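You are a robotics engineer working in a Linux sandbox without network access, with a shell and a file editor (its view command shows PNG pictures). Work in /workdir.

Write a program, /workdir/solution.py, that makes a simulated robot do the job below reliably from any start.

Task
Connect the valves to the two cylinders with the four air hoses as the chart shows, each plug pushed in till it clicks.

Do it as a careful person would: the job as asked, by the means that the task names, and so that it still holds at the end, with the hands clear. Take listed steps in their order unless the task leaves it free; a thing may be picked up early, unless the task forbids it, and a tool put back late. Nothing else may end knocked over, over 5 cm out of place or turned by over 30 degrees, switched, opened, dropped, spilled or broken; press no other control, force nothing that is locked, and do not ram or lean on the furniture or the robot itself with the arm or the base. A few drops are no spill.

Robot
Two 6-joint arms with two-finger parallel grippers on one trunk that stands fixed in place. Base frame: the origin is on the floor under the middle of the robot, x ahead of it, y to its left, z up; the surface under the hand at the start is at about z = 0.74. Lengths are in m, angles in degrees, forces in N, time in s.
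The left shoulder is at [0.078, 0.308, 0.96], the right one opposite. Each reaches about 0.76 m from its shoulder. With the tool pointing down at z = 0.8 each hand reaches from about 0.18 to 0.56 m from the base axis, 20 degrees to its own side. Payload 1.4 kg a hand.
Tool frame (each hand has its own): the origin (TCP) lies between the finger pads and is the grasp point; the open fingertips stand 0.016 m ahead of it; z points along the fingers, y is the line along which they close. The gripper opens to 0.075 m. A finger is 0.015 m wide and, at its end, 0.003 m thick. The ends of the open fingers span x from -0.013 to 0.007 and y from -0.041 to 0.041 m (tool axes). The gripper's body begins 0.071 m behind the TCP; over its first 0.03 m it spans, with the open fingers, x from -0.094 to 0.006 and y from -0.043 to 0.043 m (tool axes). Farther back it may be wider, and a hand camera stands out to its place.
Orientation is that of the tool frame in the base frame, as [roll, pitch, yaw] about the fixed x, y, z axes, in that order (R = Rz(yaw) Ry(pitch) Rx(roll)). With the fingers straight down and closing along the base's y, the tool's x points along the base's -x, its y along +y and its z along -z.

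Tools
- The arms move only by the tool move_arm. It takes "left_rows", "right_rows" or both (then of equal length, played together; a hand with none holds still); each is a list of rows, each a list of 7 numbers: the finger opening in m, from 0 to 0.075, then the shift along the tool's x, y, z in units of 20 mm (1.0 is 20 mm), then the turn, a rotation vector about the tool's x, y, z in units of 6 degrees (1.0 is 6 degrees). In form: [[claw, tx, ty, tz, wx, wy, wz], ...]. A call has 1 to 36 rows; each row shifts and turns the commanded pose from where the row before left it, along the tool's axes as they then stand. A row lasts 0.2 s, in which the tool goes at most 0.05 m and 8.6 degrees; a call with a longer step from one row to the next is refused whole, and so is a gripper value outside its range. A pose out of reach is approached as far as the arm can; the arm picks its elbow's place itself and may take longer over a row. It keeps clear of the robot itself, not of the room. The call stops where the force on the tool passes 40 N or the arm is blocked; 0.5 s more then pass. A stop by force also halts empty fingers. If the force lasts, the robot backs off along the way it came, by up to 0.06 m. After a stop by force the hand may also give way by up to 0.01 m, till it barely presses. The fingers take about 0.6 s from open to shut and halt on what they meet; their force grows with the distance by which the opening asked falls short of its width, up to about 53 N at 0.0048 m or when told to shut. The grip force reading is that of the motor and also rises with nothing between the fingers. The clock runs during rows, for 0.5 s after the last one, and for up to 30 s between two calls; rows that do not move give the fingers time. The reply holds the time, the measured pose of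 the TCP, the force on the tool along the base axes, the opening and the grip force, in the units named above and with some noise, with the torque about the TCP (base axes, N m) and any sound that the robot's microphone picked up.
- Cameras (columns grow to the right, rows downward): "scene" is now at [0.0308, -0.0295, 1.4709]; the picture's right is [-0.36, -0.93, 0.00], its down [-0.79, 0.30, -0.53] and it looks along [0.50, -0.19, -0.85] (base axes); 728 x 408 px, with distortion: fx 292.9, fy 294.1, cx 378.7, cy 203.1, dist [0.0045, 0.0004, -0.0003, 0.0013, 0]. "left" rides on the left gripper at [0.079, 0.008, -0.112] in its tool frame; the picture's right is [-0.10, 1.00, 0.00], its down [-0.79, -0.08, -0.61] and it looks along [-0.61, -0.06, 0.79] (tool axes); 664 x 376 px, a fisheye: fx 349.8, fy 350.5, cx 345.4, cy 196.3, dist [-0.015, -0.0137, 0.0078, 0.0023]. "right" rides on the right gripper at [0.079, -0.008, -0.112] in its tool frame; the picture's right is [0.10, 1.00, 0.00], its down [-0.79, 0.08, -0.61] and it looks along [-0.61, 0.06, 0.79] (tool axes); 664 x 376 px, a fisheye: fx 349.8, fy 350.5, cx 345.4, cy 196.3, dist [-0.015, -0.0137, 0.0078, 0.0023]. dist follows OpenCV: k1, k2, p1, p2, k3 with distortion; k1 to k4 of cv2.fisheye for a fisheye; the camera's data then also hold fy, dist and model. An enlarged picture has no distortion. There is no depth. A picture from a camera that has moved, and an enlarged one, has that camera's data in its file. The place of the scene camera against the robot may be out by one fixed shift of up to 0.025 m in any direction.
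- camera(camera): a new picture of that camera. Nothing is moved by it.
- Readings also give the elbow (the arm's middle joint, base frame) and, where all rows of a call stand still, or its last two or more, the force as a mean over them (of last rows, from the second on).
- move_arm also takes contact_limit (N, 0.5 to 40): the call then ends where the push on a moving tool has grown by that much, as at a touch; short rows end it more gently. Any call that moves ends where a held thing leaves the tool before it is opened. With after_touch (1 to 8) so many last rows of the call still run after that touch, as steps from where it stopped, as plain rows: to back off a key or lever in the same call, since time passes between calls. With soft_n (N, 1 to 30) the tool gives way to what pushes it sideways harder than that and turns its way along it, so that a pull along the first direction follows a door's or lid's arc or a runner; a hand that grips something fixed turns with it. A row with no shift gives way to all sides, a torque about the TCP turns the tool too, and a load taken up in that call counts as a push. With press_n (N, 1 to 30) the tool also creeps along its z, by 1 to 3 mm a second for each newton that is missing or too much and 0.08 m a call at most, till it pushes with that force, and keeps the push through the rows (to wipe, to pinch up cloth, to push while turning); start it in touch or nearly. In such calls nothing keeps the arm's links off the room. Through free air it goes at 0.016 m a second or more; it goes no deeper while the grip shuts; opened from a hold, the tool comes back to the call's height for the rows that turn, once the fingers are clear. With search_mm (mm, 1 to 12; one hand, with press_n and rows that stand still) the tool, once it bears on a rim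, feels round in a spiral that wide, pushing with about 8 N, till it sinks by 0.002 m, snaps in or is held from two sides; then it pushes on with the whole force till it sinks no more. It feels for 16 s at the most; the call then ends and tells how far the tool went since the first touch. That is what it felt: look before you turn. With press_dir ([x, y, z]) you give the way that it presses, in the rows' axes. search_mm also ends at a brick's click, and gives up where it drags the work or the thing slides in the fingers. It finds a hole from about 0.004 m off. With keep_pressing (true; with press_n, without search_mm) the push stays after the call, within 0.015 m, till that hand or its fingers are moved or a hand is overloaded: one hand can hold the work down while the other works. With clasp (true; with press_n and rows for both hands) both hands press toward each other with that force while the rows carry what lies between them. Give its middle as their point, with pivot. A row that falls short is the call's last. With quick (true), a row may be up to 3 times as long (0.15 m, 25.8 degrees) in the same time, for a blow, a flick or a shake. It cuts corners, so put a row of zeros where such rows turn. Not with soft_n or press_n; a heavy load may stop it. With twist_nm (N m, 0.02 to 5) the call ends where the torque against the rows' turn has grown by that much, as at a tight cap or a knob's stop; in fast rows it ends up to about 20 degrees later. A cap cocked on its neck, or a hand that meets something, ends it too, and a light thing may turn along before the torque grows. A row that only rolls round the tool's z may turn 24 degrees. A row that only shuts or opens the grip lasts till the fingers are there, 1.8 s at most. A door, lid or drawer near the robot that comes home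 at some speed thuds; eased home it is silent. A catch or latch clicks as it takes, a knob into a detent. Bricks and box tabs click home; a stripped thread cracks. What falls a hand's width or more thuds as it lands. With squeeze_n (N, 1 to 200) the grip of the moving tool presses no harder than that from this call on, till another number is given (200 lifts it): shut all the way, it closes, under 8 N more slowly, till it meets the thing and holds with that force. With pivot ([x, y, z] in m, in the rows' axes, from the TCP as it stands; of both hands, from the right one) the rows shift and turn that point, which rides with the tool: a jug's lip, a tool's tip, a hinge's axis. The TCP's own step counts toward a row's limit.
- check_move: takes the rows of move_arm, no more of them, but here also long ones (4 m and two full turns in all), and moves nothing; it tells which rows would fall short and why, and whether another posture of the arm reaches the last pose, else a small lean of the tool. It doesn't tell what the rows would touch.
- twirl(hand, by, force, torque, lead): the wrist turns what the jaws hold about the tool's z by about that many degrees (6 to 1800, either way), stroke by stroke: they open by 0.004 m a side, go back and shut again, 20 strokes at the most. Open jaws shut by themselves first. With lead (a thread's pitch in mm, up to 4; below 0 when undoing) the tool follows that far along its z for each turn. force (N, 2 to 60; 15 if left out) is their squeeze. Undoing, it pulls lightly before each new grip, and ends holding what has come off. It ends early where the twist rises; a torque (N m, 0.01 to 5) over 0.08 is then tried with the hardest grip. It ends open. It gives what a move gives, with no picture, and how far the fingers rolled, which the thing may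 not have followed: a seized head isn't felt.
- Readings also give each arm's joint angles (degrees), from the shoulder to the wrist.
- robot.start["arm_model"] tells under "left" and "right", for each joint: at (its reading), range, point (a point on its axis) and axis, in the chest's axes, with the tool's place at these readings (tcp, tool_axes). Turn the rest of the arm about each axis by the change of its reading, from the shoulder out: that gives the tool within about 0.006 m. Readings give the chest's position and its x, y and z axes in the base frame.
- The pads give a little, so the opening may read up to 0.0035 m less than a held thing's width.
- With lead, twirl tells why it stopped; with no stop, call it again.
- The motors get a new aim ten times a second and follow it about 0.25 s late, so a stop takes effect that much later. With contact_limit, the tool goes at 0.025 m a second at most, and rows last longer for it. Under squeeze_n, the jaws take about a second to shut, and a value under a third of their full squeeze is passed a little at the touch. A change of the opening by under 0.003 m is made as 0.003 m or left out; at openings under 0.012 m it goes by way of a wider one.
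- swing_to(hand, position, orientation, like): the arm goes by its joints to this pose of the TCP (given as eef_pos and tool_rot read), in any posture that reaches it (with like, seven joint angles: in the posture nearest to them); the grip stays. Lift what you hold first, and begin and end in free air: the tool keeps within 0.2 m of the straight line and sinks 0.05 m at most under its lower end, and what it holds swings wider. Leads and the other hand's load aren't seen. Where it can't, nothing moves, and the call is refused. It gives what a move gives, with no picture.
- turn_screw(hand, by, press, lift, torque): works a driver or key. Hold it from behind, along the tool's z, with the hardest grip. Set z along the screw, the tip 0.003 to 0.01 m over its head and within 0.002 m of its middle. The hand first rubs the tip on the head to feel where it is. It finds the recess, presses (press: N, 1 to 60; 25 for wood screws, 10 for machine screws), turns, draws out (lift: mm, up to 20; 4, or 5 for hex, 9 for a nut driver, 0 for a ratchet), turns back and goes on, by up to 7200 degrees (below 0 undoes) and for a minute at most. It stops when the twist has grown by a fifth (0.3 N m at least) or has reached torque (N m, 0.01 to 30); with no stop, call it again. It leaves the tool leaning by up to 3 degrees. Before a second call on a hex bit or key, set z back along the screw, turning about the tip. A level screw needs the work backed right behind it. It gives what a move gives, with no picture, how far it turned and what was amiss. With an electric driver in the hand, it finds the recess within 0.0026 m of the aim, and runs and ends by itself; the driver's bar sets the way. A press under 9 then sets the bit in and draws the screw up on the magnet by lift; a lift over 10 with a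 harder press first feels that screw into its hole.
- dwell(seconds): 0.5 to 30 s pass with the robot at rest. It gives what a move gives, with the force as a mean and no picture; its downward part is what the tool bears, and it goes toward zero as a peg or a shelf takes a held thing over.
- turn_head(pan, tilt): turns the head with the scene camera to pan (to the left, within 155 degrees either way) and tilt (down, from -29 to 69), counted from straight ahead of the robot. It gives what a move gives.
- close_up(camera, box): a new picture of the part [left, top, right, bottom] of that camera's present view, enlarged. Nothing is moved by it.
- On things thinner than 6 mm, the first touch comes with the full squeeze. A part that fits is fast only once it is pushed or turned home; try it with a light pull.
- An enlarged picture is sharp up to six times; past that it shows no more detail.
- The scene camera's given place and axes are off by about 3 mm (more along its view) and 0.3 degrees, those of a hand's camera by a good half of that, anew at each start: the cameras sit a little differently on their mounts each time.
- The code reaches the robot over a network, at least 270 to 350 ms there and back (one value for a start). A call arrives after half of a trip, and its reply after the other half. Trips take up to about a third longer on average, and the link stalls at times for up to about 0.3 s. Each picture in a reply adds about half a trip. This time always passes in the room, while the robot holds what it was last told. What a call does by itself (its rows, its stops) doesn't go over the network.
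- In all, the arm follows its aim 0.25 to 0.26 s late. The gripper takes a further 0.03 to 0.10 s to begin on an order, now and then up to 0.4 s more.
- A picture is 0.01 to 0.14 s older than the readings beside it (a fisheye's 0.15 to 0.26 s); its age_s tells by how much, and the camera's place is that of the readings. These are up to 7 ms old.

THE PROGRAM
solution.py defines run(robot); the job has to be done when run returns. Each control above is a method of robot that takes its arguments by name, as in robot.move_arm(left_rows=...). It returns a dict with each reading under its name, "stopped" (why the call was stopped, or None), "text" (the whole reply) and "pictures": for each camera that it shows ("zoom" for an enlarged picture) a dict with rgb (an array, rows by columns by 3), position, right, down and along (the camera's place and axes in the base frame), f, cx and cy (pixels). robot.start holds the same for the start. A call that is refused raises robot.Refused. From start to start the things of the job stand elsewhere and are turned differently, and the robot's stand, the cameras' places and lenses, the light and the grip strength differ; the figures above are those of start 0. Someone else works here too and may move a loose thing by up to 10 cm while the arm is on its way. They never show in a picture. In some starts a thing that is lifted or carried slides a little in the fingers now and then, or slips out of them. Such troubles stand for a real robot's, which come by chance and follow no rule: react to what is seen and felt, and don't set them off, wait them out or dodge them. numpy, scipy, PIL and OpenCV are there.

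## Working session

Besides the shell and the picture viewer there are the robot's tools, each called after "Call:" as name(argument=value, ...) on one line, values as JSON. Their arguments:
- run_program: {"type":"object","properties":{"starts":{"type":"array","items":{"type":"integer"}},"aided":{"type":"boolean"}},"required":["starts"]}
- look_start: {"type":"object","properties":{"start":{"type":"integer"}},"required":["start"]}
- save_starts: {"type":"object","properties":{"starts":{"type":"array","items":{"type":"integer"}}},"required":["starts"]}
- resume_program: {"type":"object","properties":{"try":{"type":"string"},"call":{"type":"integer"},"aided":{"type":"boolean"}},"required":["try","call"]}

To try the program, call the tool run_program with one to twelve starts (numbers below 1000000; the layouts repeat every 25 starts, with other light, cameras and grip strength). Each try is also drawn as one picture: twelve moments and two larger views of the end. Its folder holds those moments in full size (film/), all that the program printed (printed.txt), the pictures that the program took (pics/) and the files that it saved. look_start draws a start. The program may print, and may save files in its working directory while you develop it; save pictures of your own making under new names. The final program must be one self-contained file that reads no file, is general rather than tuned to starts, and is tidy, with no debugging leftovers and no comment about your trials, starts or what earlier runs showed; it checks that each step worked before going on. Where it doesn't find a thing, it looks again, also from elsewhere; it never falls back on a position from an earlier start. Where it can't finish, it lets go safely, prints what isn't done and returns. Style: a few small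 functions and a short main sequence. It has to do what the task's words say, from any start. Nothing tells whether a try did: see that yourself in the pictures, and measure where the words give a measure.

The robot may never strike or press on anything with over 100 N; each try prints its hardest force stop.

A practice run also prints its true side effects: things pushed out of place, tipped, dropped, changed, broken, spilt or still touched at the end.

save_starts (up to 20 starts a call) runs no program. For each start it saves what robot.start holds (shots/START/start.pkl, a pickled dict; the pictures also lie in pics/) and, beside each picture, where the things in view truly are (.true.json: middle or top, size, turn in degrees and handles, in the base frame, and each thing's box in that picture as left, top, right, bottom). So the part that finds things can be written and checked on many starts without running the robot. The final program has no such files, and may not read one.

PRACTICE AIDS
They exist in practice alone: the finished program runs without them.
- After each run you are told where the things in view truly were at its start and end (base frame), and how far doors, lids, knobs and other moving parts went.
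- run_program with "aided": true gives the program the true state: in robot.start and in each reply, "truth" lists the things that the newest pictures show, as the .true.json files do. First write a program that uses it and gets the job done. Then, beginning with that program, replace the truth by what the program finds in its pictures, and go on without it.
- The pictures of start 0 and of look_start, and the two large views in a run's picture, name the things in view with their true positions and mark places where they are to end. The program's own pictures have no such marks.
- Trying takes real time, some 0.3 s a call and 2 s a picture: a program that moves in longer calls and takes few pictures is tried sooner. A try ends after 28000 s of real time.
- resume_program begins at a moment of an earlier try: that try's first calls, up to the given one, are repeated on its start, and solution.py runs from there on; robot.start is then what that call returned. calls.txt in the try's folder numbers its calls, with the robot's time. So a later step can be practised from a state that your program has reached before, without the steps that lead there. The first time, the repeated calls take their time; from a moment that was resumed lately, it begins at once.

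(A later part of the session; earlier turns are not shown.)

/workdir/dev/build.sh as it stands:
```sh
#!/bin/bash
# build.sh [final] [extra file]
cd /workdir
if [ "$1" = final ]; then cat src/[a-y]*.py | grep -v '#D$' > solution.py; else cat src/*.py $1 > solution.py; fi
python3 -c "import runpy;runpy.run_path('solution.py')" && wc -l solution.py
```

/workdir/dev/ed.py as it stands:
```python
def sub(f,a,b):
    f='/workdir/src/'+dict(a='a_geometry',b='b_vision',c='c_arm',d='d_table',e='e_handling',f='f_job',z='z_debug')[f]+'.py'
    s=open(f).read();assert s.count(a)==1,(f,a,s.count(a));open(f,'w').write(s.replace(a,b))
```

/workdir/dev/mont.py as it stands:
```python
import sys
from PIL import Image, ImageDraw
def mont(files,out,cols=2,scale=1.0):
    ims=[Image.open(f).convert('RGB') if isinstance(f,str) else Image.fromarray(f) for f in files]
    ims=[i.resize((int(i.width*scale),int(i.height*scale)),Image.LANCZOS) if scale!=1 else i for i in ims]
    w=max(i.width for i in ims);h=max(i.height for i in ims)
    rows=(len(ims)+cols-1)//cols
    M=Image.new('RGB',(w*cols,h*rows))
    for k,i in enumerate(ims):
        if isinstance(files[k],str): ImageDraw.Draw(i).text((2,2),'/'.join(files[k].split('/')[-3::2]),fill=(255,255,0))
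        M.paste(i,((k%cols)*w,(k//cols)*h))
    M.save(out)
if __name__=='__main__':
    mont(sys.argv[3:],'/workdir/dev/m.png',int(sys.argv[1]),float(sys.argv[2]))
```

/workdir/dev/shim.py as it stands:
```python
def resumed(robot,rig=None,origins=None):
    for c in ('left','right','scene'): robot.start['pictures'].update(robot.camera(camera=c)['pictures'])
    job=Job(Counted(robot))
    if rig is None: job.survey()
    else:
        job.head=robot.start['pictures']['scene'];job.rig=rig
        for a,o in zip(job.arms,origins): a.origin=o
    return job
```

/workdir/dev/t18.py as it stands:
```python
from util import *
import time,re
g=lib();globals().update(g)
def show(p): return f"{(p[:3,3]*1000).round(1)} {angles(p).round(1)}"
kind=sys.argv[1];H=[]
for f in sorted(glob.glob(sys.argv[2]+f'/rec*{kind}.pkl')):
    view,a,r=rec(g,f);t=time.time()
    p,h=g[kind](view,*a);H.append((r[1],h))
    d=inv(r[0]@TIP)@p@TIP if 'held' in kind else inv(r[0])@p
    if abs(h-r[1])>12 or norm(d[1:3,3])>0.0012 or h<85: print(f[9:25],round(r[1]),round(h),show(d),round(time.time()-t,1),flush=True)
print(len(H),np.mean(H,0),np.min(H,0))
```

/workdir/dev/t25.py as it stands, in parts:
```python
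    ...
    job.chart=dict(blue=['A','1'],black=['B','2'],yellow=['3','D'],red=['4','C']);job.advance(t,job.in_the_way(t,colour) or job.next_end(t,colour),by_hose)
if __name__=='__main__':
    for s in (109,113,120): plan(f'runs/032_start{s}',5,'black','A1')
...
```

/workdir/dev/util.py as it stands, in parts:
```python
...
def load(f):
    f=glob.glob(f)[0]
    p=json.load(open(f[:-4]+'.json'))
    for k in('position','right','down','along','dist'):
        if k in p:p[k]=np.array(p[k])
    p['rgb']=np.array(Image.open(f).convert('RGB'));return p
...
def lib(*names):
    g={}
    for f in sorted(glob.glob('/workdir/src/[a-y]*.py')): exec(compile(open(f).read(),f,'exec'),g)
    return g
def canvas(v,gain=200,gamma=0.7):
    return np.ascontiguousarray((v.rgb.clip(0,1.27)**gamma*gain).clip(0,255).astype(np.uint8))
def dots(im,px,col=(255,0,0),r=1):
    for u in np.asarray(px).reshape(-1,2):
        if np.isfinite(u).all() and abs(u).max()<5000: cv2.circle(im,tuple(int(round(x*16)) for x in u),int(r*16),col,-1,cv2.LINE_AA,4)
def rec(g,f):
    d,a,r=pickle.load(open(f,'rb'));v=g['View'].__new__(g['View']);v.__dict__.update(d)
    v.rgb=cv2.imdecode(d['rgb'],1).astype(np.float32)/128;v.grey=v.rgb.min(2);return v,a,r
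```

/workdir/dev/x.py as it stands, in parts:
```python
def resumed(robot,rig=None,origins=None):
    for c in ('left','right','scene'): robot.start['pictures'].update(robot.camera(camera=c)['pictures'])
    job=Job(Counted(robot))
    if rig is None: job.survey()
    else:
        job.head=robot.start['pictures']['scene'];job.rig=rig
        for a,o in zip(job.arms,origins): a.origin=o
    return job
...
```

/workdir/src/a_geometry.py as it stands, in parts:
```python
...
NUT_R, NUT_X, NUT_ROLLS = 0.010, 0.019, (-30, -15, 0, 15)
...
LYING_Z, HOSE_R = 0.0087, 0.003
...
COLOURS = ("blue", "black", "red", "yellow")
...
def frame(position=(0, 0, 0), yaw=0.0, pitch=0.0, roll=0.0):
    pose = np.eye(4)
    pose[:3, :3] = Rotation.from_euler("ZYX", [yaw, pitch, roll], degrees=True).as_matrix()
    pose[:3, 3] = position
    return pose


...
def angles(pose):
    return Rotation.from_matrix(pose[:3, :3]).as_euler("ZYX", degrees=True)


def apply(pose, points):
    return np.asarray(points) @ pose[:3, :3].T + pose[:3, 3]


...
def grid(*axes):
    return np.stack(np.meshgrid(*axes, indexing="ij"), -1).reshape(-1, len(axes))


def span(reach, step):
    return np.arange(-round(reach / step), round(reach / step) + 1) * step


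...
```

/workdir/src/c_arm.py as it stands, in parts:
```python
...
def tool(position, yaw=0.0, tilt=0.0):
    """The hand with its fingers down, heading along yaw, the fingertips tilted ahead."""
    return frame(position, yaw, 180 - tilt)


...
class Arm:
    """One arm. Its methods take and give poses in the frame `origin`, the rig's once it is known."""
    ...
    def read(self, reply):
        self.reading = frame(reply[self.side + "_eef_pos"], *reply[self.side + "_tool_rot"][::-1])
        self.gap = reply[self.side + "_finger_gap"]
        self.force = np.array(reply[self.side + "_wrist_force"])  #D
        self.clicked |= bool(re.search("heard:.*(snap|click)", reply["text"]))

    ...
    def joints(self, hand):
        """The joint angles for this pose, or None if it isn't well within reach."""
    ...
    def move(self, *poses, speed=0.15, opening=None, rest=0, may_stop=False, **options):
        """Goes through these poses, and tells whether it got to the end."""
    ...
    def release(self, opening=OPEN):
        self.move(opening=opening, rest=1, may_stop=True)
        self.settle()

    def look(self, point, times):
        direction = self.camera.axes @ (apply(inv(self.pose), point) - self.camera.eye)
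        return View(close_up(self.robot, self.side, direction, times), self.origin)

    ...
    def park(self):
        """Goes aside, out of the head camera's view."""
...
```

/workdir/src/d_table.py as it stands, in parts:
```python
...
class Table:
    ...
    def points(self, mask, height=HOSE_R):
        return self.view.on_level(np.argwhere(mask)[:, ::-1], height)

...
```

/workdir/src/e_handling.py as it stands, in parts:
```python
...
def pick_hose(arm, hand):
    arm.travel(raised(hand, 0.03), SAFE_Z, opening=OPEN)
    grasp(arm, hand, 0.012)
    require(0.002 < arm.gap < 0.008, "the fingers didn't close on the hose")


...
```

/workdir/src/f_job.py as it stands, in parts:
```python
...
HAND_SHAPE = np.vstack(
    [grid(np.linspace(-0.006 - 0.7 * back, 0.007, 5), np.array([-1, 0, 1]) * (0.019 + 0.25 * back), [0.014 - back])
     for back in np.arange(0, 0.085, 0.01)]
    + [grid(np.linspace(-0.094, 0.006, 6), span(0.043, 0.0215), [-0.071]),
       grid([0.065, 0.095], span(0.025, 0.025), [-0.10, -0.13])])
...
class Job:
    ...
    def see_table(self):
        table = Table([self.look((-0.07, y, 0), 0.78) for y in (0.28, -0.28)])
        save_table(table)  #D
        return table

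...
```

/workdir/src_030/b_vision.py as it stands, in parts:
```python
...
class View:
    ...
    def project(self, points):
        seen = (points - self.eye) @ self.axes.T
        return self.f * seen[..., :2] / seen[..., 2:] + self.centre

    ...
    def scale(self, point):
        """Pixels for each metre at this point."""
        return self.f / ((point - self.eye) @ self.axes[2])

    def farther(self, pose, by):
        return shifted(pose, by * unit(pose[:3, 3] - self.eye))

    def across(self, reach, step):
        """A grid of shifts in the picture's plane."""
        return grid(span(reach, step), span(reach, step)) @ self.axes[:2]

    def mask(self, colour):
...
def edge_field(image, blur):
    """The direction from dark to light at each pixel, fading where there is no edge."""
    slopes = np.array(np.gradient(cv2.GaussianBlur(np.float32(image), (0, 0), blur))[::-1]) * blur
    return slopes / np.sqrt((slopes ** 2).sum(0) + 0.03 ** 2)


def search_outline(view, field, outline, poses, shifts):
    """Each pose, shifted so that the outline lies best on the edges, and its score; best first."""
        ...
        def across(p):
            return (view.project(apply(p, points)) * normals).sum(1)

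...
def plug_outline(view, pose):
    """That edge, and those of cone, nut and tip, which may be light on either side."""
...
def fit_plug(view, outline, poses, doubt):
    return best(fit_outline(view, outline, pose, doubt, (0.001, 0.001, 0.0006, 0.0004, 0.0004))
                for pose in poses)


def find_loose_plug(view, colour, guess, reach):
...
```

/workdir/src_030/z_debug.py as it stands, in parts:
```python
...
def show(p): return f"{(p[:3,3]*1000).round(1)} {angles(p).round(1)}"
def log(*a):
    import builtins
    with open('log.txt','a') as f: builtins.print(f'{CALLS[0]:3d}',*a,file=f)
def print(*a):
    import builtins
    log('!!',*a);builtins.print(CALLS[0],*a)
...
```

View /workdir/dev/m.png

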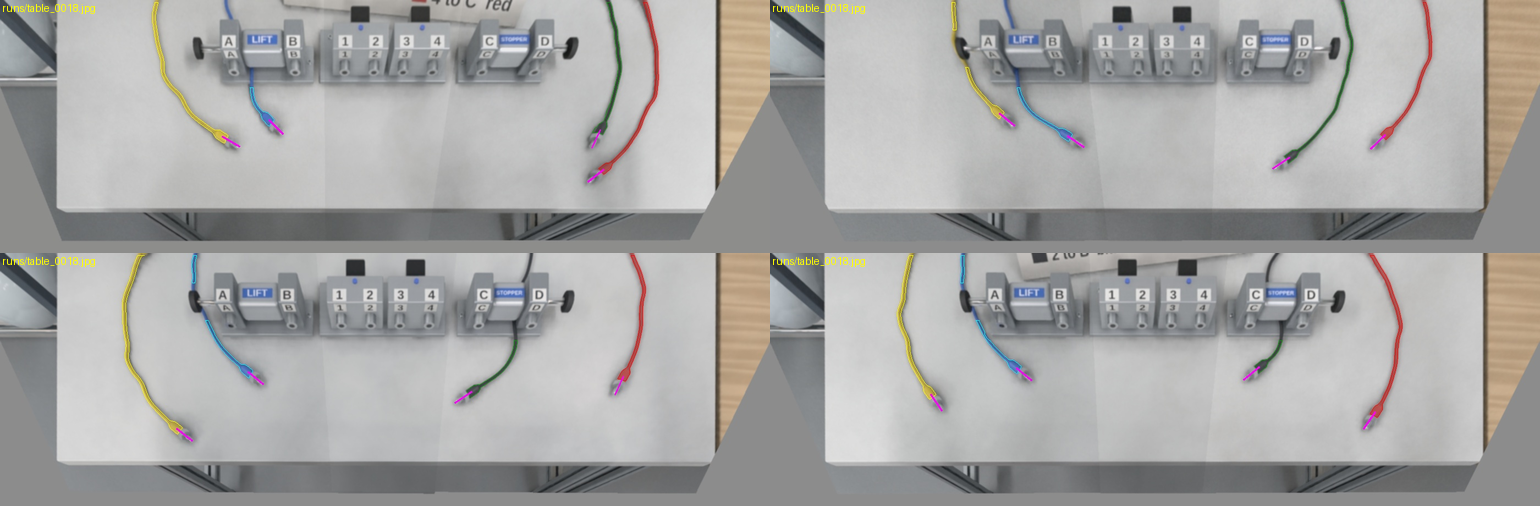

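```bash
cd /workdir && cat > dev/t29.py <<'E'
from util import *
g=lib();globals().update(g)
class R: pass
r=R();r.start=pickle.load(open('shots/0/start.pkl','rb'))
arm=Arm(r,'left');print(np.degrees(arm.limits).round())
# tight boxes of the LIFT cylinder and valves
B=np.array([[(0.006,0.068),(0.125,0.30),(0,0.008)],[(0.016,0.064),(0.144,0.176),(0,0.076)],[(0.016,0.064),(0.249,0.281),(0,0.076)],[(0.02,0.062),(0.176,0.249),(0.022,0.062)],[(0.016,0.07),(-0.1,0.1),(0,0.076)],[(0.025,0.057),(0.28,0.337),(0.026,0.058)]])
def clr(hand):
    p=apply(hand,HAND_SHAPE)[:,None];return norm(np.maximum(B[...,0]-p,p-B[...,1]).clip(0),axis=2).min()
for lay,ry in ((0,-0.09),(19,-0.02),(23,0.06)):
    arm.origin=frame((0.48,ry,0.74))
    for yaw in (-30,0):
      for x in (0.10,0.12,0.14,0.16,0.18,0.2,0.22):
        out=[]
        for tilt in (0,5,10,15,20,25,30):
            hand=frame((x,0.22,LYING_Z),yaw)@tool((-0.008,0,0.012),0,tilt)
            j=arm.joints(hand)
            out.append(f"{'--' if j is None else round(np.degrees(j[2])):>3}/{round(clr(hand)*1000):<3}")
        print(lay,yaw,x,*out)
E
python3 dev/t29.py; grep -h "hose chart" -A0 -r runs/00[89]_start{0,19,23}/truth.json | python3 -c "
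import sys,re
for l in sys.stdin:
    print(re.findall(r'\{[^{}]*chart[^{}]*\}',l))"; python3 - <<'E'
import json
for s in (0,19,23):
    t=json.load(open(f'/workdir/shots/{s}/pics/000_scene.true.json')) if __import__('os').path.exists(f'/workdir/shots/{s}/pics/000_scene.true.json') else None
    print(s,[x for x in (t if isinstance(t,list) else t.get('things',t)) if 'chart' in str(x)] if t else __import__('os').listdir(f'/workdir/shots/{s}/pics'))
E
```

```text
[[-148.  173.]
 [ -88.  118.]
 [   2.  175.]
 [ -88.   88.]
 [   2.  178.]
 [-118.  118.]]
0 -30 0.1  --/9    --/6    --/3    41/1    56/0    68/0    77/0  
0 -30 0.12  --/28   --/25   --/21   --/17   43/13   57/8    68/0  
0 -30 0.14  --/45   --/36   --/27   --/17   --/7    44/7    58/0  
0 -30 0.16  --/45   --/36   --/27   --/17   --/6    --/0    45/0  
0 -30 0.18  --/47   --/37   --/27   --/17   --/6    --/0    --/0  
0 -30 0.2  --/56   --/45   --/34   --/22   --/11   --/5    --/2  
0 -30 0.22  --/70   --/59   --/49   --/39   --/30   --/25   --/13 
0 0 0.1  --/17   --/16   --/11   40/7    56/2    67/0    76/0  
0 0 0.12  --/37   --/36   --/31   --/25   42/17   56/10   67/8  
0 0 0.14  --/45   --/36   --/27   --/17   --/10   43/9    57/4  
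0 0 0.16  --/45   --/36   --/27   --/17   --/7    --/4    44/0  
0 0 0.18  --/47   --/37   --/27   --/17   --/7    --/4    --/0  
0 0 0.2  --/56   --/44   --/32   --/20   --/9    --/4    --/0  
0 0 0.22  --/69   --/58   --/46   --/35   --/26   --/20   --/11 
19 -30 0.1  --/9    --/6    38/3    54/1    65/0    75/0    83/0  
19 -30 0.12  --/28   --/25   --/21   38/17   54/13   65/8    75/0  
19 -30 0.14  --/45   --/36   --/27   --/17   38/7    54/7    65/0  
19 -30 0.16  --/45   --/36   --/27   --/17   --/6    38/0    54/0  
19 -30 0.18  --/47   --/37   --/27   --/17   --/6    --/0    38/0  
19 -30 0.2  --/56   --/45   --/34   --/22   --/11   --/5    --/2  
19 -30 0.22  --/70   --/59   --/49   --/39   --/30   --/25   --/13 
19 0 0.1  --/17   --/16   38/11   54/7    66/2    76/0    84/0  
19 0 0.12  --/37   --/36   --/31   39/25   55/17   67/10   76/8  
19 0 0.14  --/45   --/36   --/27   --/17   41/10   56/9    67/4  
19 0 0.16  --/45   --/36   --/27   --/17   --/7    42/4    57/0  
19 0 0.18  --/47   --/37   --/27   --/17   --/7    --/4    42/0  
19 0 0.2  --/56   --/44   --/32   --/20   --/9    --/4    --/0  
19 0 0.22  --/69   --/58   --/46   --/35   --/26   --/20   --/11 
23 -30 0.1  --/9    22/6    46/3    58/1    68/0    77/0    84/0  
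23 -30 0.12  --/28   --/25   --/21   45/17   58/13   68/8    76/0  
23 -30 0.14  --/45   --/36   --/27   --/17   44/7    57/7    67/0  
23 -30 0.16  --/45   --/36   --/27   --/17   --/6    42/0    56/0  
23 -30 0.18  --/47   --/37   --/27   --/17   --/6    --/0    41/0  
23 -30 0.2  --/56   --/45   --/34   --/22   --/11   --/5    --/2  
23 -30 0.22  --/70   --/59   --/49   --/39   --/30   --/25   --/13 
23 0 0.1  --/17   --/16   46/11   60/7    71/2    80/0    88/0  
23 0 0.12  --/37   --/36   20/31   47/25   61/17   72/10   81/8  
23 0 0.14  --/45   --/36   --/27   24/17   48/10   62/9    72/4  
23 0 0.16  --/45   --/36   --/27   --/17   27/7    49/4    62/0  
23 0 0.18  --/47   --/37   --/27   --/17   --/7    29/4    50/0  
23 0 0.2  --/56   --/44   --/32   --/20   --/9    --/4    30/0  
23 0 0.22  --/69   --/58   --/46   --/35   --/26   --/20   --/11 
0 [{'name': 'hose chart', 'centre': [0.7, -0.125, 0.873], 'size': [0.42, 0.193, 0.265], 'yaw': -96.0, 'tilt': 0, 'foot_top_z': [0.74, 1.005], 'box': [228, 59, 400, 191]}]
19 []
23 []
```

```bash
cd /workdir && sed -n 55,66p runs/033_start100/calls.txt | cut -c1-150; cat dev/x3.py | head -40; python3 dev/mont.py 1 0.8 runs/033_start100/table_0063.jpg
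```

```text
55 141.2 s move_arm
56 145.9 s move_arm
57 147.8 s move_arm
58 149.6 s move_arm
59 150.8 s move_arm
60 152.6 s move_arm
61 157.3 s move_arm
62 157.7 s close_up
63 158.3 s close_up
64 165.1 s move_arm
65 166.5 s move_arm
66 168.0 s move_arm
def run(robot):
    job=resumed(robot,frame((0.4656,-0.0328,0.742),-0.2),[frame((0.478,-0.04,0.735)),frame((0.476,-0.041,0.741))]);arm=job.arms[1]
    yp=PORT_Y['4'];s=-1
    here=(-0.165,-0.103)
    lean=frame(roll=s*20)
    def H(x,y,z,yaw): return frame((x,y,z),yaw)@lean@tool((0,0,0),0,10)
    arm.travel(H(*here,0.035,0),SAFE_Z,opening=0.034)
    print(arm.move(H(*here,0.005,0),speed=0.01,contact_limit=4,may_stop=True),show(arm.pose),arm.force)
    z=arm.pose[2,3]+0.002
    for P in (H(-0.16,yp+s*0.09,z,-s*10),H(-0.13,yp+s*0.17,z,-s*20),H(-0.08,yp+s*0.27,z,-s*20)):
        arm.move(P,contact_limit=8,may_stop=True);print(show(arm.pose),arm.force)
        robot.camera(camera='right');robot.camera(camera='scene')
    arm.park()
    for x,y,h in ((-0.13,0.27,45),(-0.10,0.29,30),(-0.08,0.24,15)):
        table=job.see_table();p=table.plugs['red'];print([show(q) for q in p])
        if not p: return
        a,grip=next(job.grips(p[0],'C',[GRIP,*OTHER_GRIPS]));print(show(grip))
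        pick_plug(arm,'red',p[0],grip,OPEN)
        P=next(P for P in (frame((x,yp+s*y,LYING_Z),s*hh) for hh in range(h,170,5)) if arm.reaches(P@grip));print('lay',show(P))
        carry(arm,raised(P@grip,0.02));set_down(arm);arm.park()
    table=job.see_table();p=table.plugs['red'];print([show(q) for q in p])
```

View /workdir/dev/m.png

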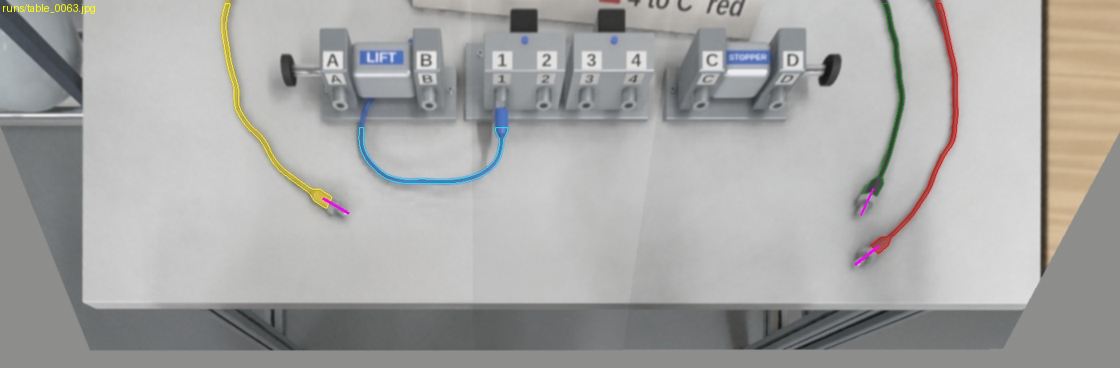

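```bash
cd /workdir && cp -r src src_033 && cat > dev/x4.py <<'E'
def run(robot):
    rig=frame((0.4887,-0.1015,0.7436))
    job=resumed(robot,rig,[rig@frame((-0.0134,0.0123,-0.0072)),rig@frame((-0.0079,0.0189,-0.0019))]);arm=job.arms[0]
    table=job.see_table();P=table.points(table.hoses['blue'],0.015)
    p=P[np.abs(P[:,1]-0.19)<0.004].mean(0);print(p)
    pick_hose(arm,tool((p[0],p[1],0.02),-90,0))
    for y,lim in ((0.20,3),(0.215,3),(0.23,3),(0.245,3),(0.26,3)):
        ok=arm.move(tool((-0.05,y,0.04),-90,0),speed=0.01,may_stop=True,rest=3)
        print(ok,show(arm.pose),arm.force,arm.gap)
        job.look((-0.04,0.09,0.04),0.3)
        if norm(arm.force)>6: break
    arm.move(tool((-0.08,0.19,0.03),-90,0));arm.release();arm.park()
    job.look((-0.04,0.09,0.04),0.3)
E
cat dev/shim.py dev/x4.py > dev/x.py; dev/build.sh dev/x.py
```

```text
1142 solution.py
```

Call:
resume_program(try="033_start100", call=61, aided=true)

```text
start 100: the program ran to its end; ended at 201 s after 23 calls; force stops 0; side effects: none; picture: runs/034_start100/film.png
truly, at the start (base frame, m): blue air hose middle [0.582, 0.168, 0.747]; blue hose plug middle [0.408, 0.113, 0.749], turned 134.0 degrees; blue hose plug middle [0.756, 0.138, 0.749], turned -126.0 degrees; black air hose middle [0.569, -0.488, 0.744]; black hose plug middle [0.387, -0.47, 0.749], turned 61.0 degrees; yellow air hose middle [0.53, 0.297, 0.744]; yellow hose plug middle [0.379, 0.195, 0.749], turned 147.0 degrees; yellow hose plug middle [0.713, 0.298, 0.749], turned -113.0 degrees; red air hose middle [0.481, -0.556, 0.744]; red hose plug middle [0.319, -0.473, 0.749], turned 39.0 degrees; red hose plug middle [0.662, -0.537, 0.749], turned -60.0 degrees; hose chart middle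 [0.7, -0.125, 0.873], turned -96.0 degrees
truly, at the end (base frame, m): blue air hose middle [0.44, 0.098, 0.762]; blue hose plug middle [0.466, -0.015, 0.782], turned -90.0 degrees; black air hose middle [0.569, -0.488, 0.744]; black hose plug middle [0.387, -0.47, 0.749], turned 61.0 degrees; black hose plug middle [0.73, -0.402, 0.749], turned -39.0 degrees; yellow air hose middle [0.53, 0.297, 0.744]; yellow hose plug middle [0.379, 0.195, 0.749], turned 147.0 degrees; yellow hose plug middle [0.713, 0.298, 0.749], turned -113.0 degrees; red air hose middle [0.481, -0.556, 0.744]; red hose plug middle [0.319, -0.473, 0.749], turned 39.0 degrees; red hose plug middle [0.662, -0.537, 0.749], turned -60.0 degrees
2 [-0.0748  0.1901  0.015 ]
7 True [-59.6 200.2  35.3] [  89.7   -0.2 -179.1] [-1.2 -1.1 -0.3] 0.0046
9 True [-57.7 208.1  35.8] [  89.4    1.1 -179.4] [ 0.2 -2.8 -0.6] 0.0046
11 True [-54.3 214.3  35.8] [ 89.    2.9 179.8] [ 0.  -3.9 -0.6] 0.0046
13 True [-51.3 219.3  36. ] [ 88.4   5.  179.3] [-0.2 -5.2 -0.1] 0.0046
15 True [-47.2 222.1  36.1] [ 87.6   7.2 178.3] [-0.5 -8.7 -1.2] 0.0044
```

```bash
cd /workdir && python3 dev/mont.py 2 1 $(ls runs/034_start100/pics/*zoom.png | tail -6)
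```

```text
(no output)
```

View /workdir/dev/m.png

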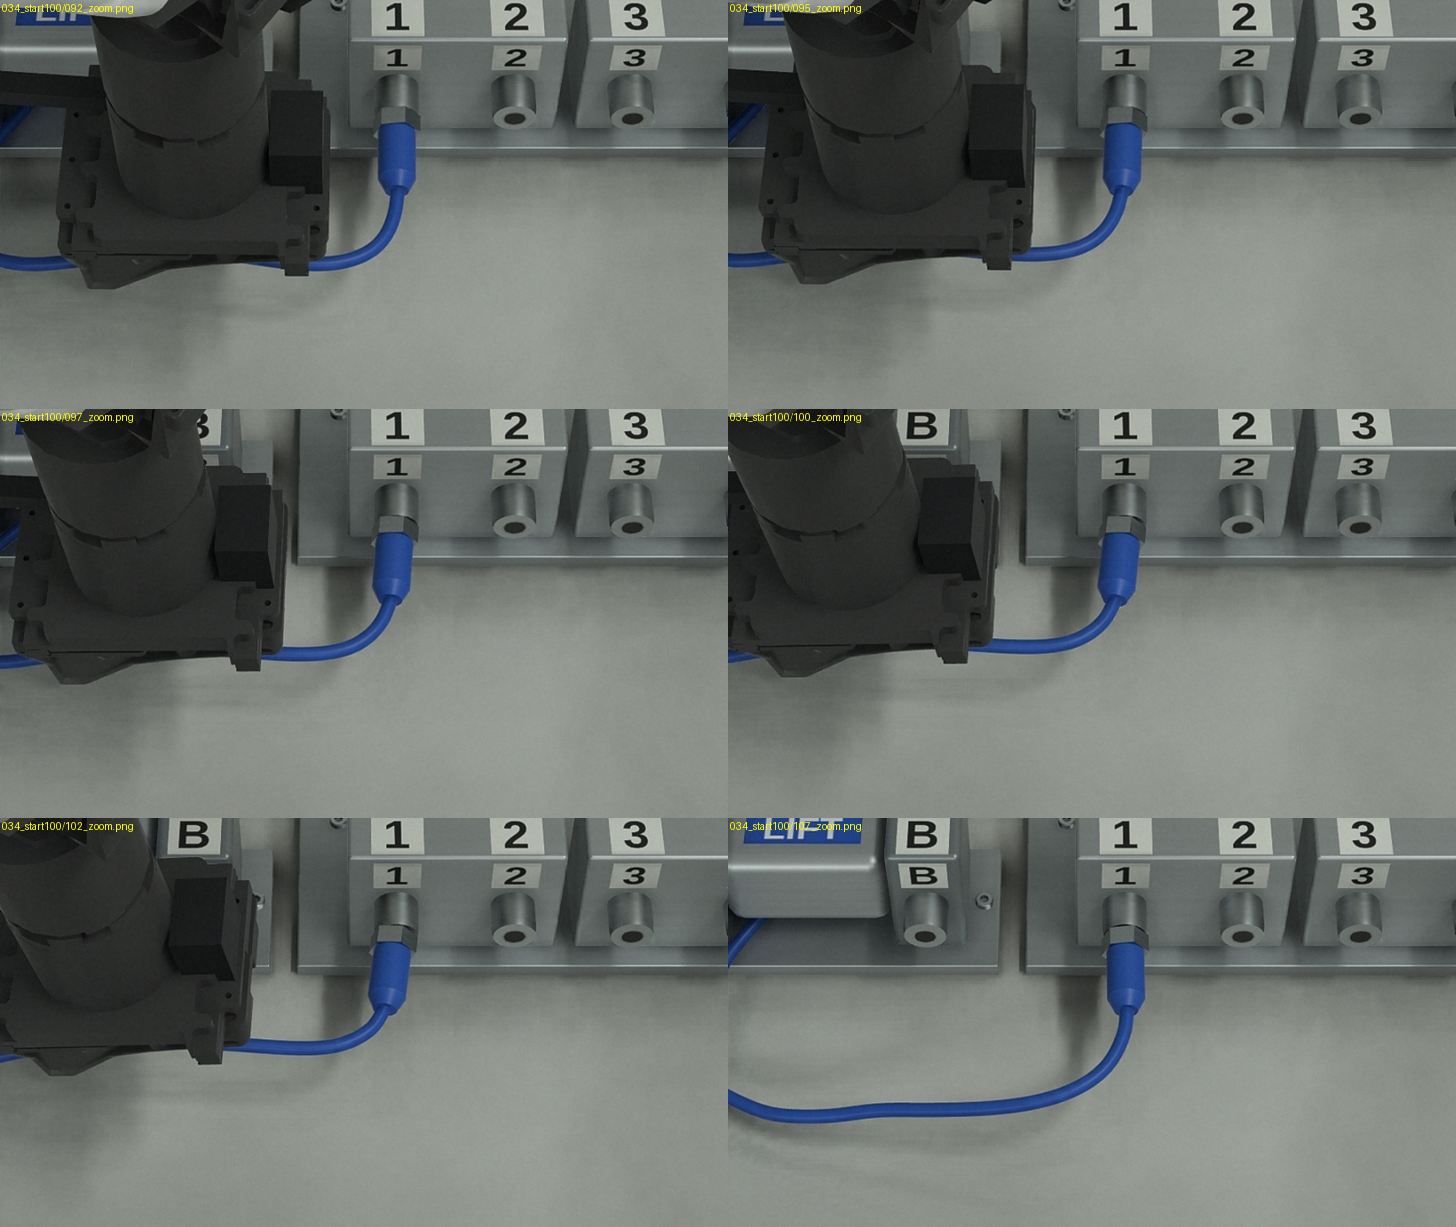

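```bash
cd /workdir
cat > dev/t30.py <<'E'
from util import *
g=lib();globals().update(g)
import re
rows=[]
for f in sorted(glob.glob('runs/03[23]*/log.txt')):
    L=open(f).read().split('\n');c=None
    for l in L:
        if ' pick ' in l: c=l.split()[2];k=0
        if ' loose ' in l:
            k+=1;rows.append((c,k,int(l.split()[-1]),f[5:17],l.split()[0]))
for c in COLOURS:
    for k in (1,2):
        h=sorted(r[2] for r in rows if r[0]==c and r[1]==k);print(c,k,len(h),h[:12],np.median(h))
print([r for r in rows if r[2]<90])
E
python3 dev/t30.py; for r in runs/03[23]*; do echo -n "$r: "; grep -E " pick | fetch | rake |pull" $r/log.txt | awk '{ if ($2=="pull") {printf "%d ", n; n=0} else n++ } END {print "|", n}'; done
```

```text
blue 1 69 [118, 121, 123, 124, 126, 126, 127, 130, 133, 133, 134, 134] 142.0
blue 2 69 [114, 114, 116, 117, 117, 118, 118, 118, 119, 119, 119, 119] 130.0
black 1 150 [65, 67, 67, 116, 126, 126, 127, 128, 129, 129, 130, 130] 139.0
black 2 150 [41, 45, 66, 73, 78, 82, 86, 95, 112, 113, 113, 115] 127.0
red 1 73 [122, 124, 125, 127, 129, 129, 130, 131, 131, 132, 132, 133] 139.0
red 2 73 [96, 102, 102, 104, 107, 107, 108, 112, 112, 113, 114, 114] 126.0
yellow 1 102 [112, 117, 119, 120, 121, 122, 122, 122, 123, 124, 124, 124] 138.0
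yellow 2 102 [108, 108, 112, 112, 113, 114, 114, 115, 116, 117, 118, 118] 130.0
[('black', 2, 66, '032_start168', '36'), ('black', 1, 65, '033_start100', '117'), ('black', 2, 82, '033_start114', '170'), ('black', 2, 78, '033_start114', '302'), ('black', 2, 86, '033_start114', '751'), ('black', 1, 67, '033_start134', '111'), ('black', 2, 45, '033_start134', '113'), ('black', 1, 67, '033_start134', '118'), ('black', 2, 41, '033_start134', '120'), ('black', 2, 73, '033_start134', '194')]
runs/032_start104: 1 1 3 1 2 1 3 1 | 0
runs/032_start106: 2 1 3 1 2 1 3 1 | 0
runs/032_start109: 2 1 20 1 3 1 | 0
runs/032_start113: 2 1 5 1 4 1 | 0
runs/032_start115: 2 1 3 1 2 1 3 1 | 0
runs/032_start120: 2 1 20 1 3 1 | 0
runs/032_start124: 2 1 3 1 2 1 3 1 | 0
runs/032_start127: 3 1 2 1 2 1 3 1 | 0
runs/032_start136: 3 2 2 1 2 1 3 1 | 0
runs/032_start137: 3 1 3 1 2 1 3 1 | 0
runs/032_start167: 2 1 2 1 3 1 4 1 | 0
runs/032_start168: 3 1 2 1 3 1 2 1 | 0
runs/033_start100: 2 7 1 2 1 3 1 | 5
runs/033_start101: 2 1 3 1 2 1 3 1 | 0
runs/033_start105: 2 1 3 1 2 1 3 1 | 0
runs/033_start107: 1 1 2 1 2 1 3 1 | 0
runs/033_start108: 2 1 20 1 3 1 | 18
runs/033_start114: 2 1 20 1 3 1 | 18
runs/033_start123: 3 8 1 2 2 3 2 | 5
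runs/033_start134: 2 1 6 2 2 1 3 1 | 0
runs/033_start138: 2 1 3 1 2 1 3 1 | 0
runs/033_start145: 2 2 3 1 2 1 3 1 | 0
runs/033_start152: 2 1 2 1 2 1 3 1 | 0
runs/033_start193: 3 1 2 1 3 1 2 1 | 0
```

```bash
cd /workdir && cat > dev/t31.py <<'E'
from util import *
g=lib();globals().update(g)
BAD=[('032_start168',36),('033_start100',117),('033_start114',170),('033_start114',302),('033_start114',751),('033_start134',111),('033_start134',113),('033_start134',194)]
def show(p): return f"{(p[:3,3]*1000).round(1)} {angles(p).round(1)}"
ims=[]
for r,k in BAD:
    view,a,res=rec(g,f'runs/{r}/rec_{k:04d}_find_loose_plug.pkl')
    p,h=find_loose_plug(view,*a);print(r,k,round(res[1]),round(h),show(a[1]),show(p))
    im=canvas(view);m=view.mask('black')
    cv2.drawContours(im,cv2.findContours(np.uint8(m),cv2.RETR_LIST,cv2.CHAIN_APPROX_NONE)[0],-1,(0,200,0))
    dots(im,view.project(apply(p,plug_outline(view,p)[0])));ims.append(im)
mont(ims,'dev/m.png',2,1)
E
python3 dev/t31.py
```

```text
032_start168 36 66 116 [-166.8    4.5    9.5] [102.3  -3.2   0. ] [-164.8    2.4   10.5] [102.   -2.5   0. ]
033_start100 117 65 65 [ -80.9 -385.6    8.7] [155.   0.   0.] [ -90.3 -382.5   29. ] [150.5   1.    0. ]
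033_start114 170 82 80 [-103.2   35.8   11.5] [72.9  0.5 -0. ] [-103.6   28.3   15.7] [73.8  1.5  0. ]
033_start114 302 78 78 [-95.4  40.6   8.2] [70.3 -1.1 -0. ] [-97.7  31.   15.1] [72.9  1.3  0. ]
033_start114 751 86 86 [-95.5  42.3   8. ] [70.2 -1.1  0. ] [-97.4  35.7  13.3] [71.7  1.4 -0. ]
033_start134 111 67 66 [-151.8    3.9    8.7] [100.   0.   0.] [-147.8   -6.7   28.2] [99.  -7.1  0. ]
033_start134 113 45 46 [-147.8   -6.7   28.3] [99.  -7.1  0. ] [-149.1   -2.6   19.9] [107.7 -20.2   0. ]
033_start134 194 73 68 [-97.1 -99.1  11.8] [-47.9  -0.7   0. ] [ -92.3 -106.     7.4] [-44.6   1.9   0. ]
```

View /workdir/dev/m.png

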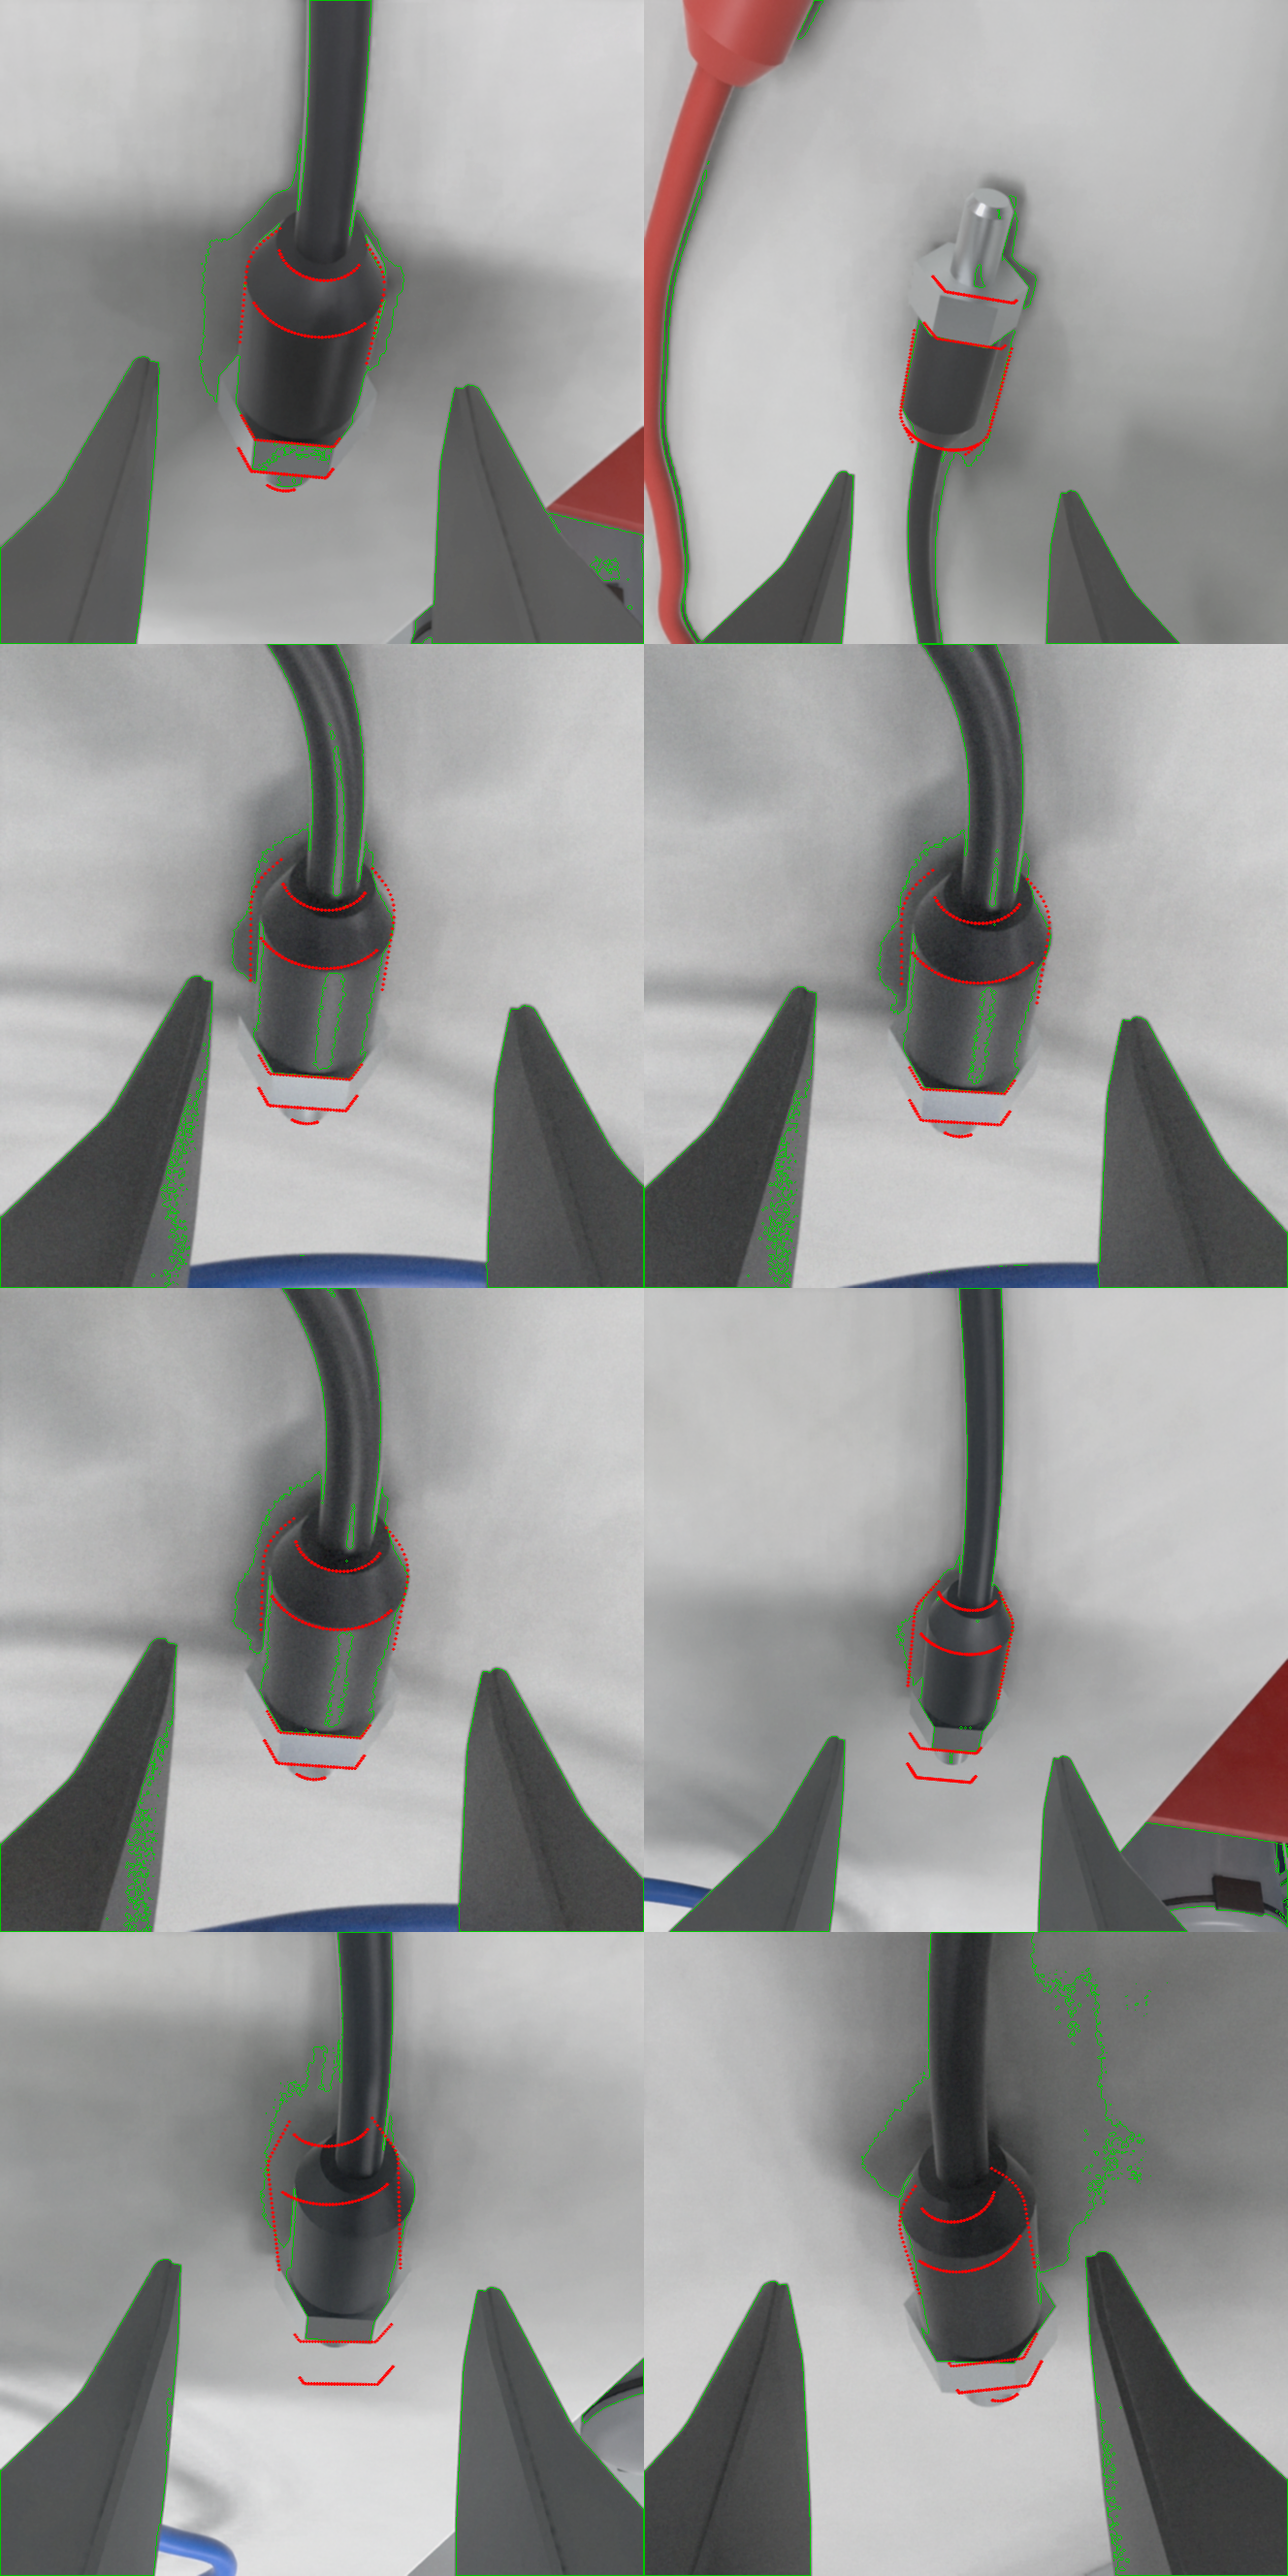

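```bash
cd /workdir && cat > dev/t32.py <<'E'
from util import *
import time
g=lib();globals().update(g)
BAD=[('032_start168',36),('033_start100',117),('033_start114',170),('033_start114',302),('033_start114',751),('033_start134',111),('033_start134',118),('033_start134',194)]
def show(p): return f"{(p[:3,3]*1000).round(1)} {angles(p).round(1)}"
def flp(view,colour,guess,reach,kind):
    poses = [view.farther(guess, by) @ frame(yaw=yaw, pitch=pitch) for by, yaw, pitch
             in grid(span(0.6 * reach, 0.008), span(900 * reach, 6), (-7, 0, 7, 14))]
    s=view.scale(guess[:3,3]);m=view.mask(colour)
    if kind=='grey': field=edge_field(np.sqrt(view.grey),0.0005*s);o=colour_outline
    if kind=='greyfull': field=edge_field(np.sqrt(view.grey),0.0005*s);o=plug_outline
    if kind=='sum': field=edge_field(np.sqrt(view.grey),0.0005*s)+0.5*edge_field(-0.1*m,0.001*s);o=colour_outline
    if kind=='sumfull': field=edge_field(np.sqrt(view.grey),0.0005*s)+0.5*edge_field(-0.1*m,0.001*s);o=plug_outline
    if kind=='two':
        found = search_outline(view, edge_field(-0.1*m,0.001*s), colour_outline, poses, view.across(reach, 0.0015))
        found = search_outline(view, edge_field(np.sqrt(view.grey),0.0003*s), plug_outline, [p for p,_ in found], view.across(0.004, 0.0005))
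    else: found = search_outline(view, field, o, poses, view.across(reach, 0.0015))
    poses = [pose @ frame(roll=roll) for pose, _ in found[:8] for roll in NUT_ROLLS]
    pose, hits = fit_plug(view, plug_outline, poses, (0.02, 0.02, 0.02, 20, 8, 10))
    return frame(pose[:3, 3], *angles(pose)[:2]), hits
if __name__=='__main__':
  for r,k in BAD:
    view,a,res=rec(g,f'runs/{r}/rec_{k:04d}_find_loose_plug.pkl');out=[]
    for kind in ('grey','greyfull','sum','sumfull','two'):
        t=time.time();p,h=flp(view,*a,kind);out.append(f'{kind} {h:.0f} z{p[2,3]*1000:.0f} {time.time()-t:.1f}s')
    print(r,k,round(res[1]),' | '.join(out),flush=True)
E
python3 dev/t32.py
```

```text
032_start168 36 66 grey 113 z11 0.6s | greyfull 114 z11 0.7s | sum 113 z11 0.6s | sumfull 113 z11 0.7s | two 113 z11 0.8s
033_start100 117 65 grey 138 z6 2.1s | greyfull 137 z5 3.9s | sum 138 z6 2.0s | sumfull 137 z5 3.4s | two 138 z5 2.6s
033_start114 170 82 grey 128 z8 0.6s | greyfull 125 z9 0.6s | sum 125 z9 0.6s | sumfull 125 z9 0.6s | two 127 z9 0.7s
033_start114 302 78 grey 134 z9 0.6s | greyfull 134 z9 0.6s | sum 134 z9 0.6s | sumfull 134 z9 0.6s | two 132 z9 0.7s
033_start114 751 86 grey 134 z9 0.6s | greyfull 134 z9 0.6s | sum 133 z9 0.6s | sumfull 134 z9 0.6s | two 134 z9 0.7s
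033_start134 111 67 grey 150 z9 1.9s | greyfull 151 z10 3.6s | sum 150 z9 1.8s | sumfull 151 z10 3.5s | two 151 z9 2.4s
033_start134 118 67 grey 153 z9 2.4s | greyfull 152 z9 4.1s | sum 153 z9 2.2s | sumfull 152 z9 4.1s | two 153 z9 3.0s
033_start134 194 73 grey 134 z12 0.7s | greyfull 135 z12 0.8s | sum 134 z12 0.7s | sumfull 135 z12 0.8s | two 133 z12 0.9s
```

```bash
cd /workdir/dev && python3 - <<'E'
from ed import sub
sub('b','''    field = edge_field(-0.1 * view.mask(colour), 0.001 * view.scale(guess[:3, 3]))
    found = search_outline(view, field, colour_outline, poses, view.across(reach, 0.0015))''','''    blur = 0.001 * view.scale(guess[:3, 3])
    field = edge_field(-0.1 * view.mask(colour), blur) + edge_field(np.sqrt(view.grey), blur / 2)
    found = search_outline(view, field, colour_outline, poses, view.across(reach, 0.0015))''')
E
cd /workdir && (OMP_NUM_THREADS=1 python3 dev/t18.py find_loose_plug 'runs/032*' > /tmp/r1.txt 2>&1 & OMP_NUM_THREADS=1 python3 dev/t18.py find_loose_plug 'runs/033*' > /tmp/r2.txt 2>&1; wait); cat /tmp/r1.txt /tmp/r2.txt
```

```text
Still running in the background as job /tmp/bash_jobs.1000/1ba171276b88 (pid 7663).
```

```bash
cat /tmp/r1.txt /tmp/r2.txt | cut -c1-110 | tail -70
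```

```text
start127/rec_004 126 131 [ 1.8 -0.1 -1.3] [-0.7 -1.  -0.1] 0.8
start167/rec_003 114 120 [ 2.5 -0.1 -1.7] [-0.8 -1.1 -0.1] 0.7
start168/rec_003 66 113 [ 0.4 -0.  -0.8] [-0.3  1.6 -0. ] 0.7
322 [133.924  133.9456] [65.7816 98.9489]
start100/rec_011 65 137 [-17.1  -1.3 -23.8] [-1.9  2.4  0. ] 2.7
start108/rec_023 123 125 [ 2.   0.2 -1.3] [ 0.2 -0.7  0. ] 0.8
start114/rec_016 116 140 [ 5.1  0.3 -4.1] [-0.2 -2.   0. ] 1.6
start114/rec_017 82 80 [-2.3 -0.1  1.4] [ 0.   0.3 -0. ] 0.5
start114/rec_021 133 142 [ 2.5  0.4 -2.2] [-0.5 -1.6 -0. ] 1.6
start114/rec_030 78 134 [10.4  0.7 -6.1] [-2.6 -2.1  0.1] 0.8
start114/rec_075 86 134 [ 6.7  0.6 -4. ] [-1.7 -2.   0. ] 0.7
start123/rec_037 133 141 [ 1.5  0.  -1.4] [-0.5 -0.8 -0.1] 2.3
start134/rec_011 67 150 [ 17.2   3.1 -21.3] [0.7 6.4 0.1] 2.4
start134/rec_011 45 49 [-0.2  0.3  1.6] [-11.9  15.6  -4. ] 0.8
start134/rec_011 67 153 [ 16.4   3.1 -21.1] [0.6 6.8 0.1] 2.3
start134/rec_012 41 42 [10.7  0.4 -6.9] [  1.1 -12.    0.1] 0.8
start134/rec_018 147 150 [ 1.7 -0.2 -1.4] [ 0.1 -0.8  0. ] 2.4
start134/rec_019 73 134 [-4.   0.2  2.1] [-1.5 -2.   0. ] 0.8
start193/rec_002 95 125 [2.2 0.1 0.9] [ 0.2 -4.  -0. ] 0.7
start193/rec_020 142 142 [ 5.  -0.7 -2.8] [ 0.  -1.7 -0. ] 2.5
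466 [131.7694 132.863 ] [41.25   42.0156]
```

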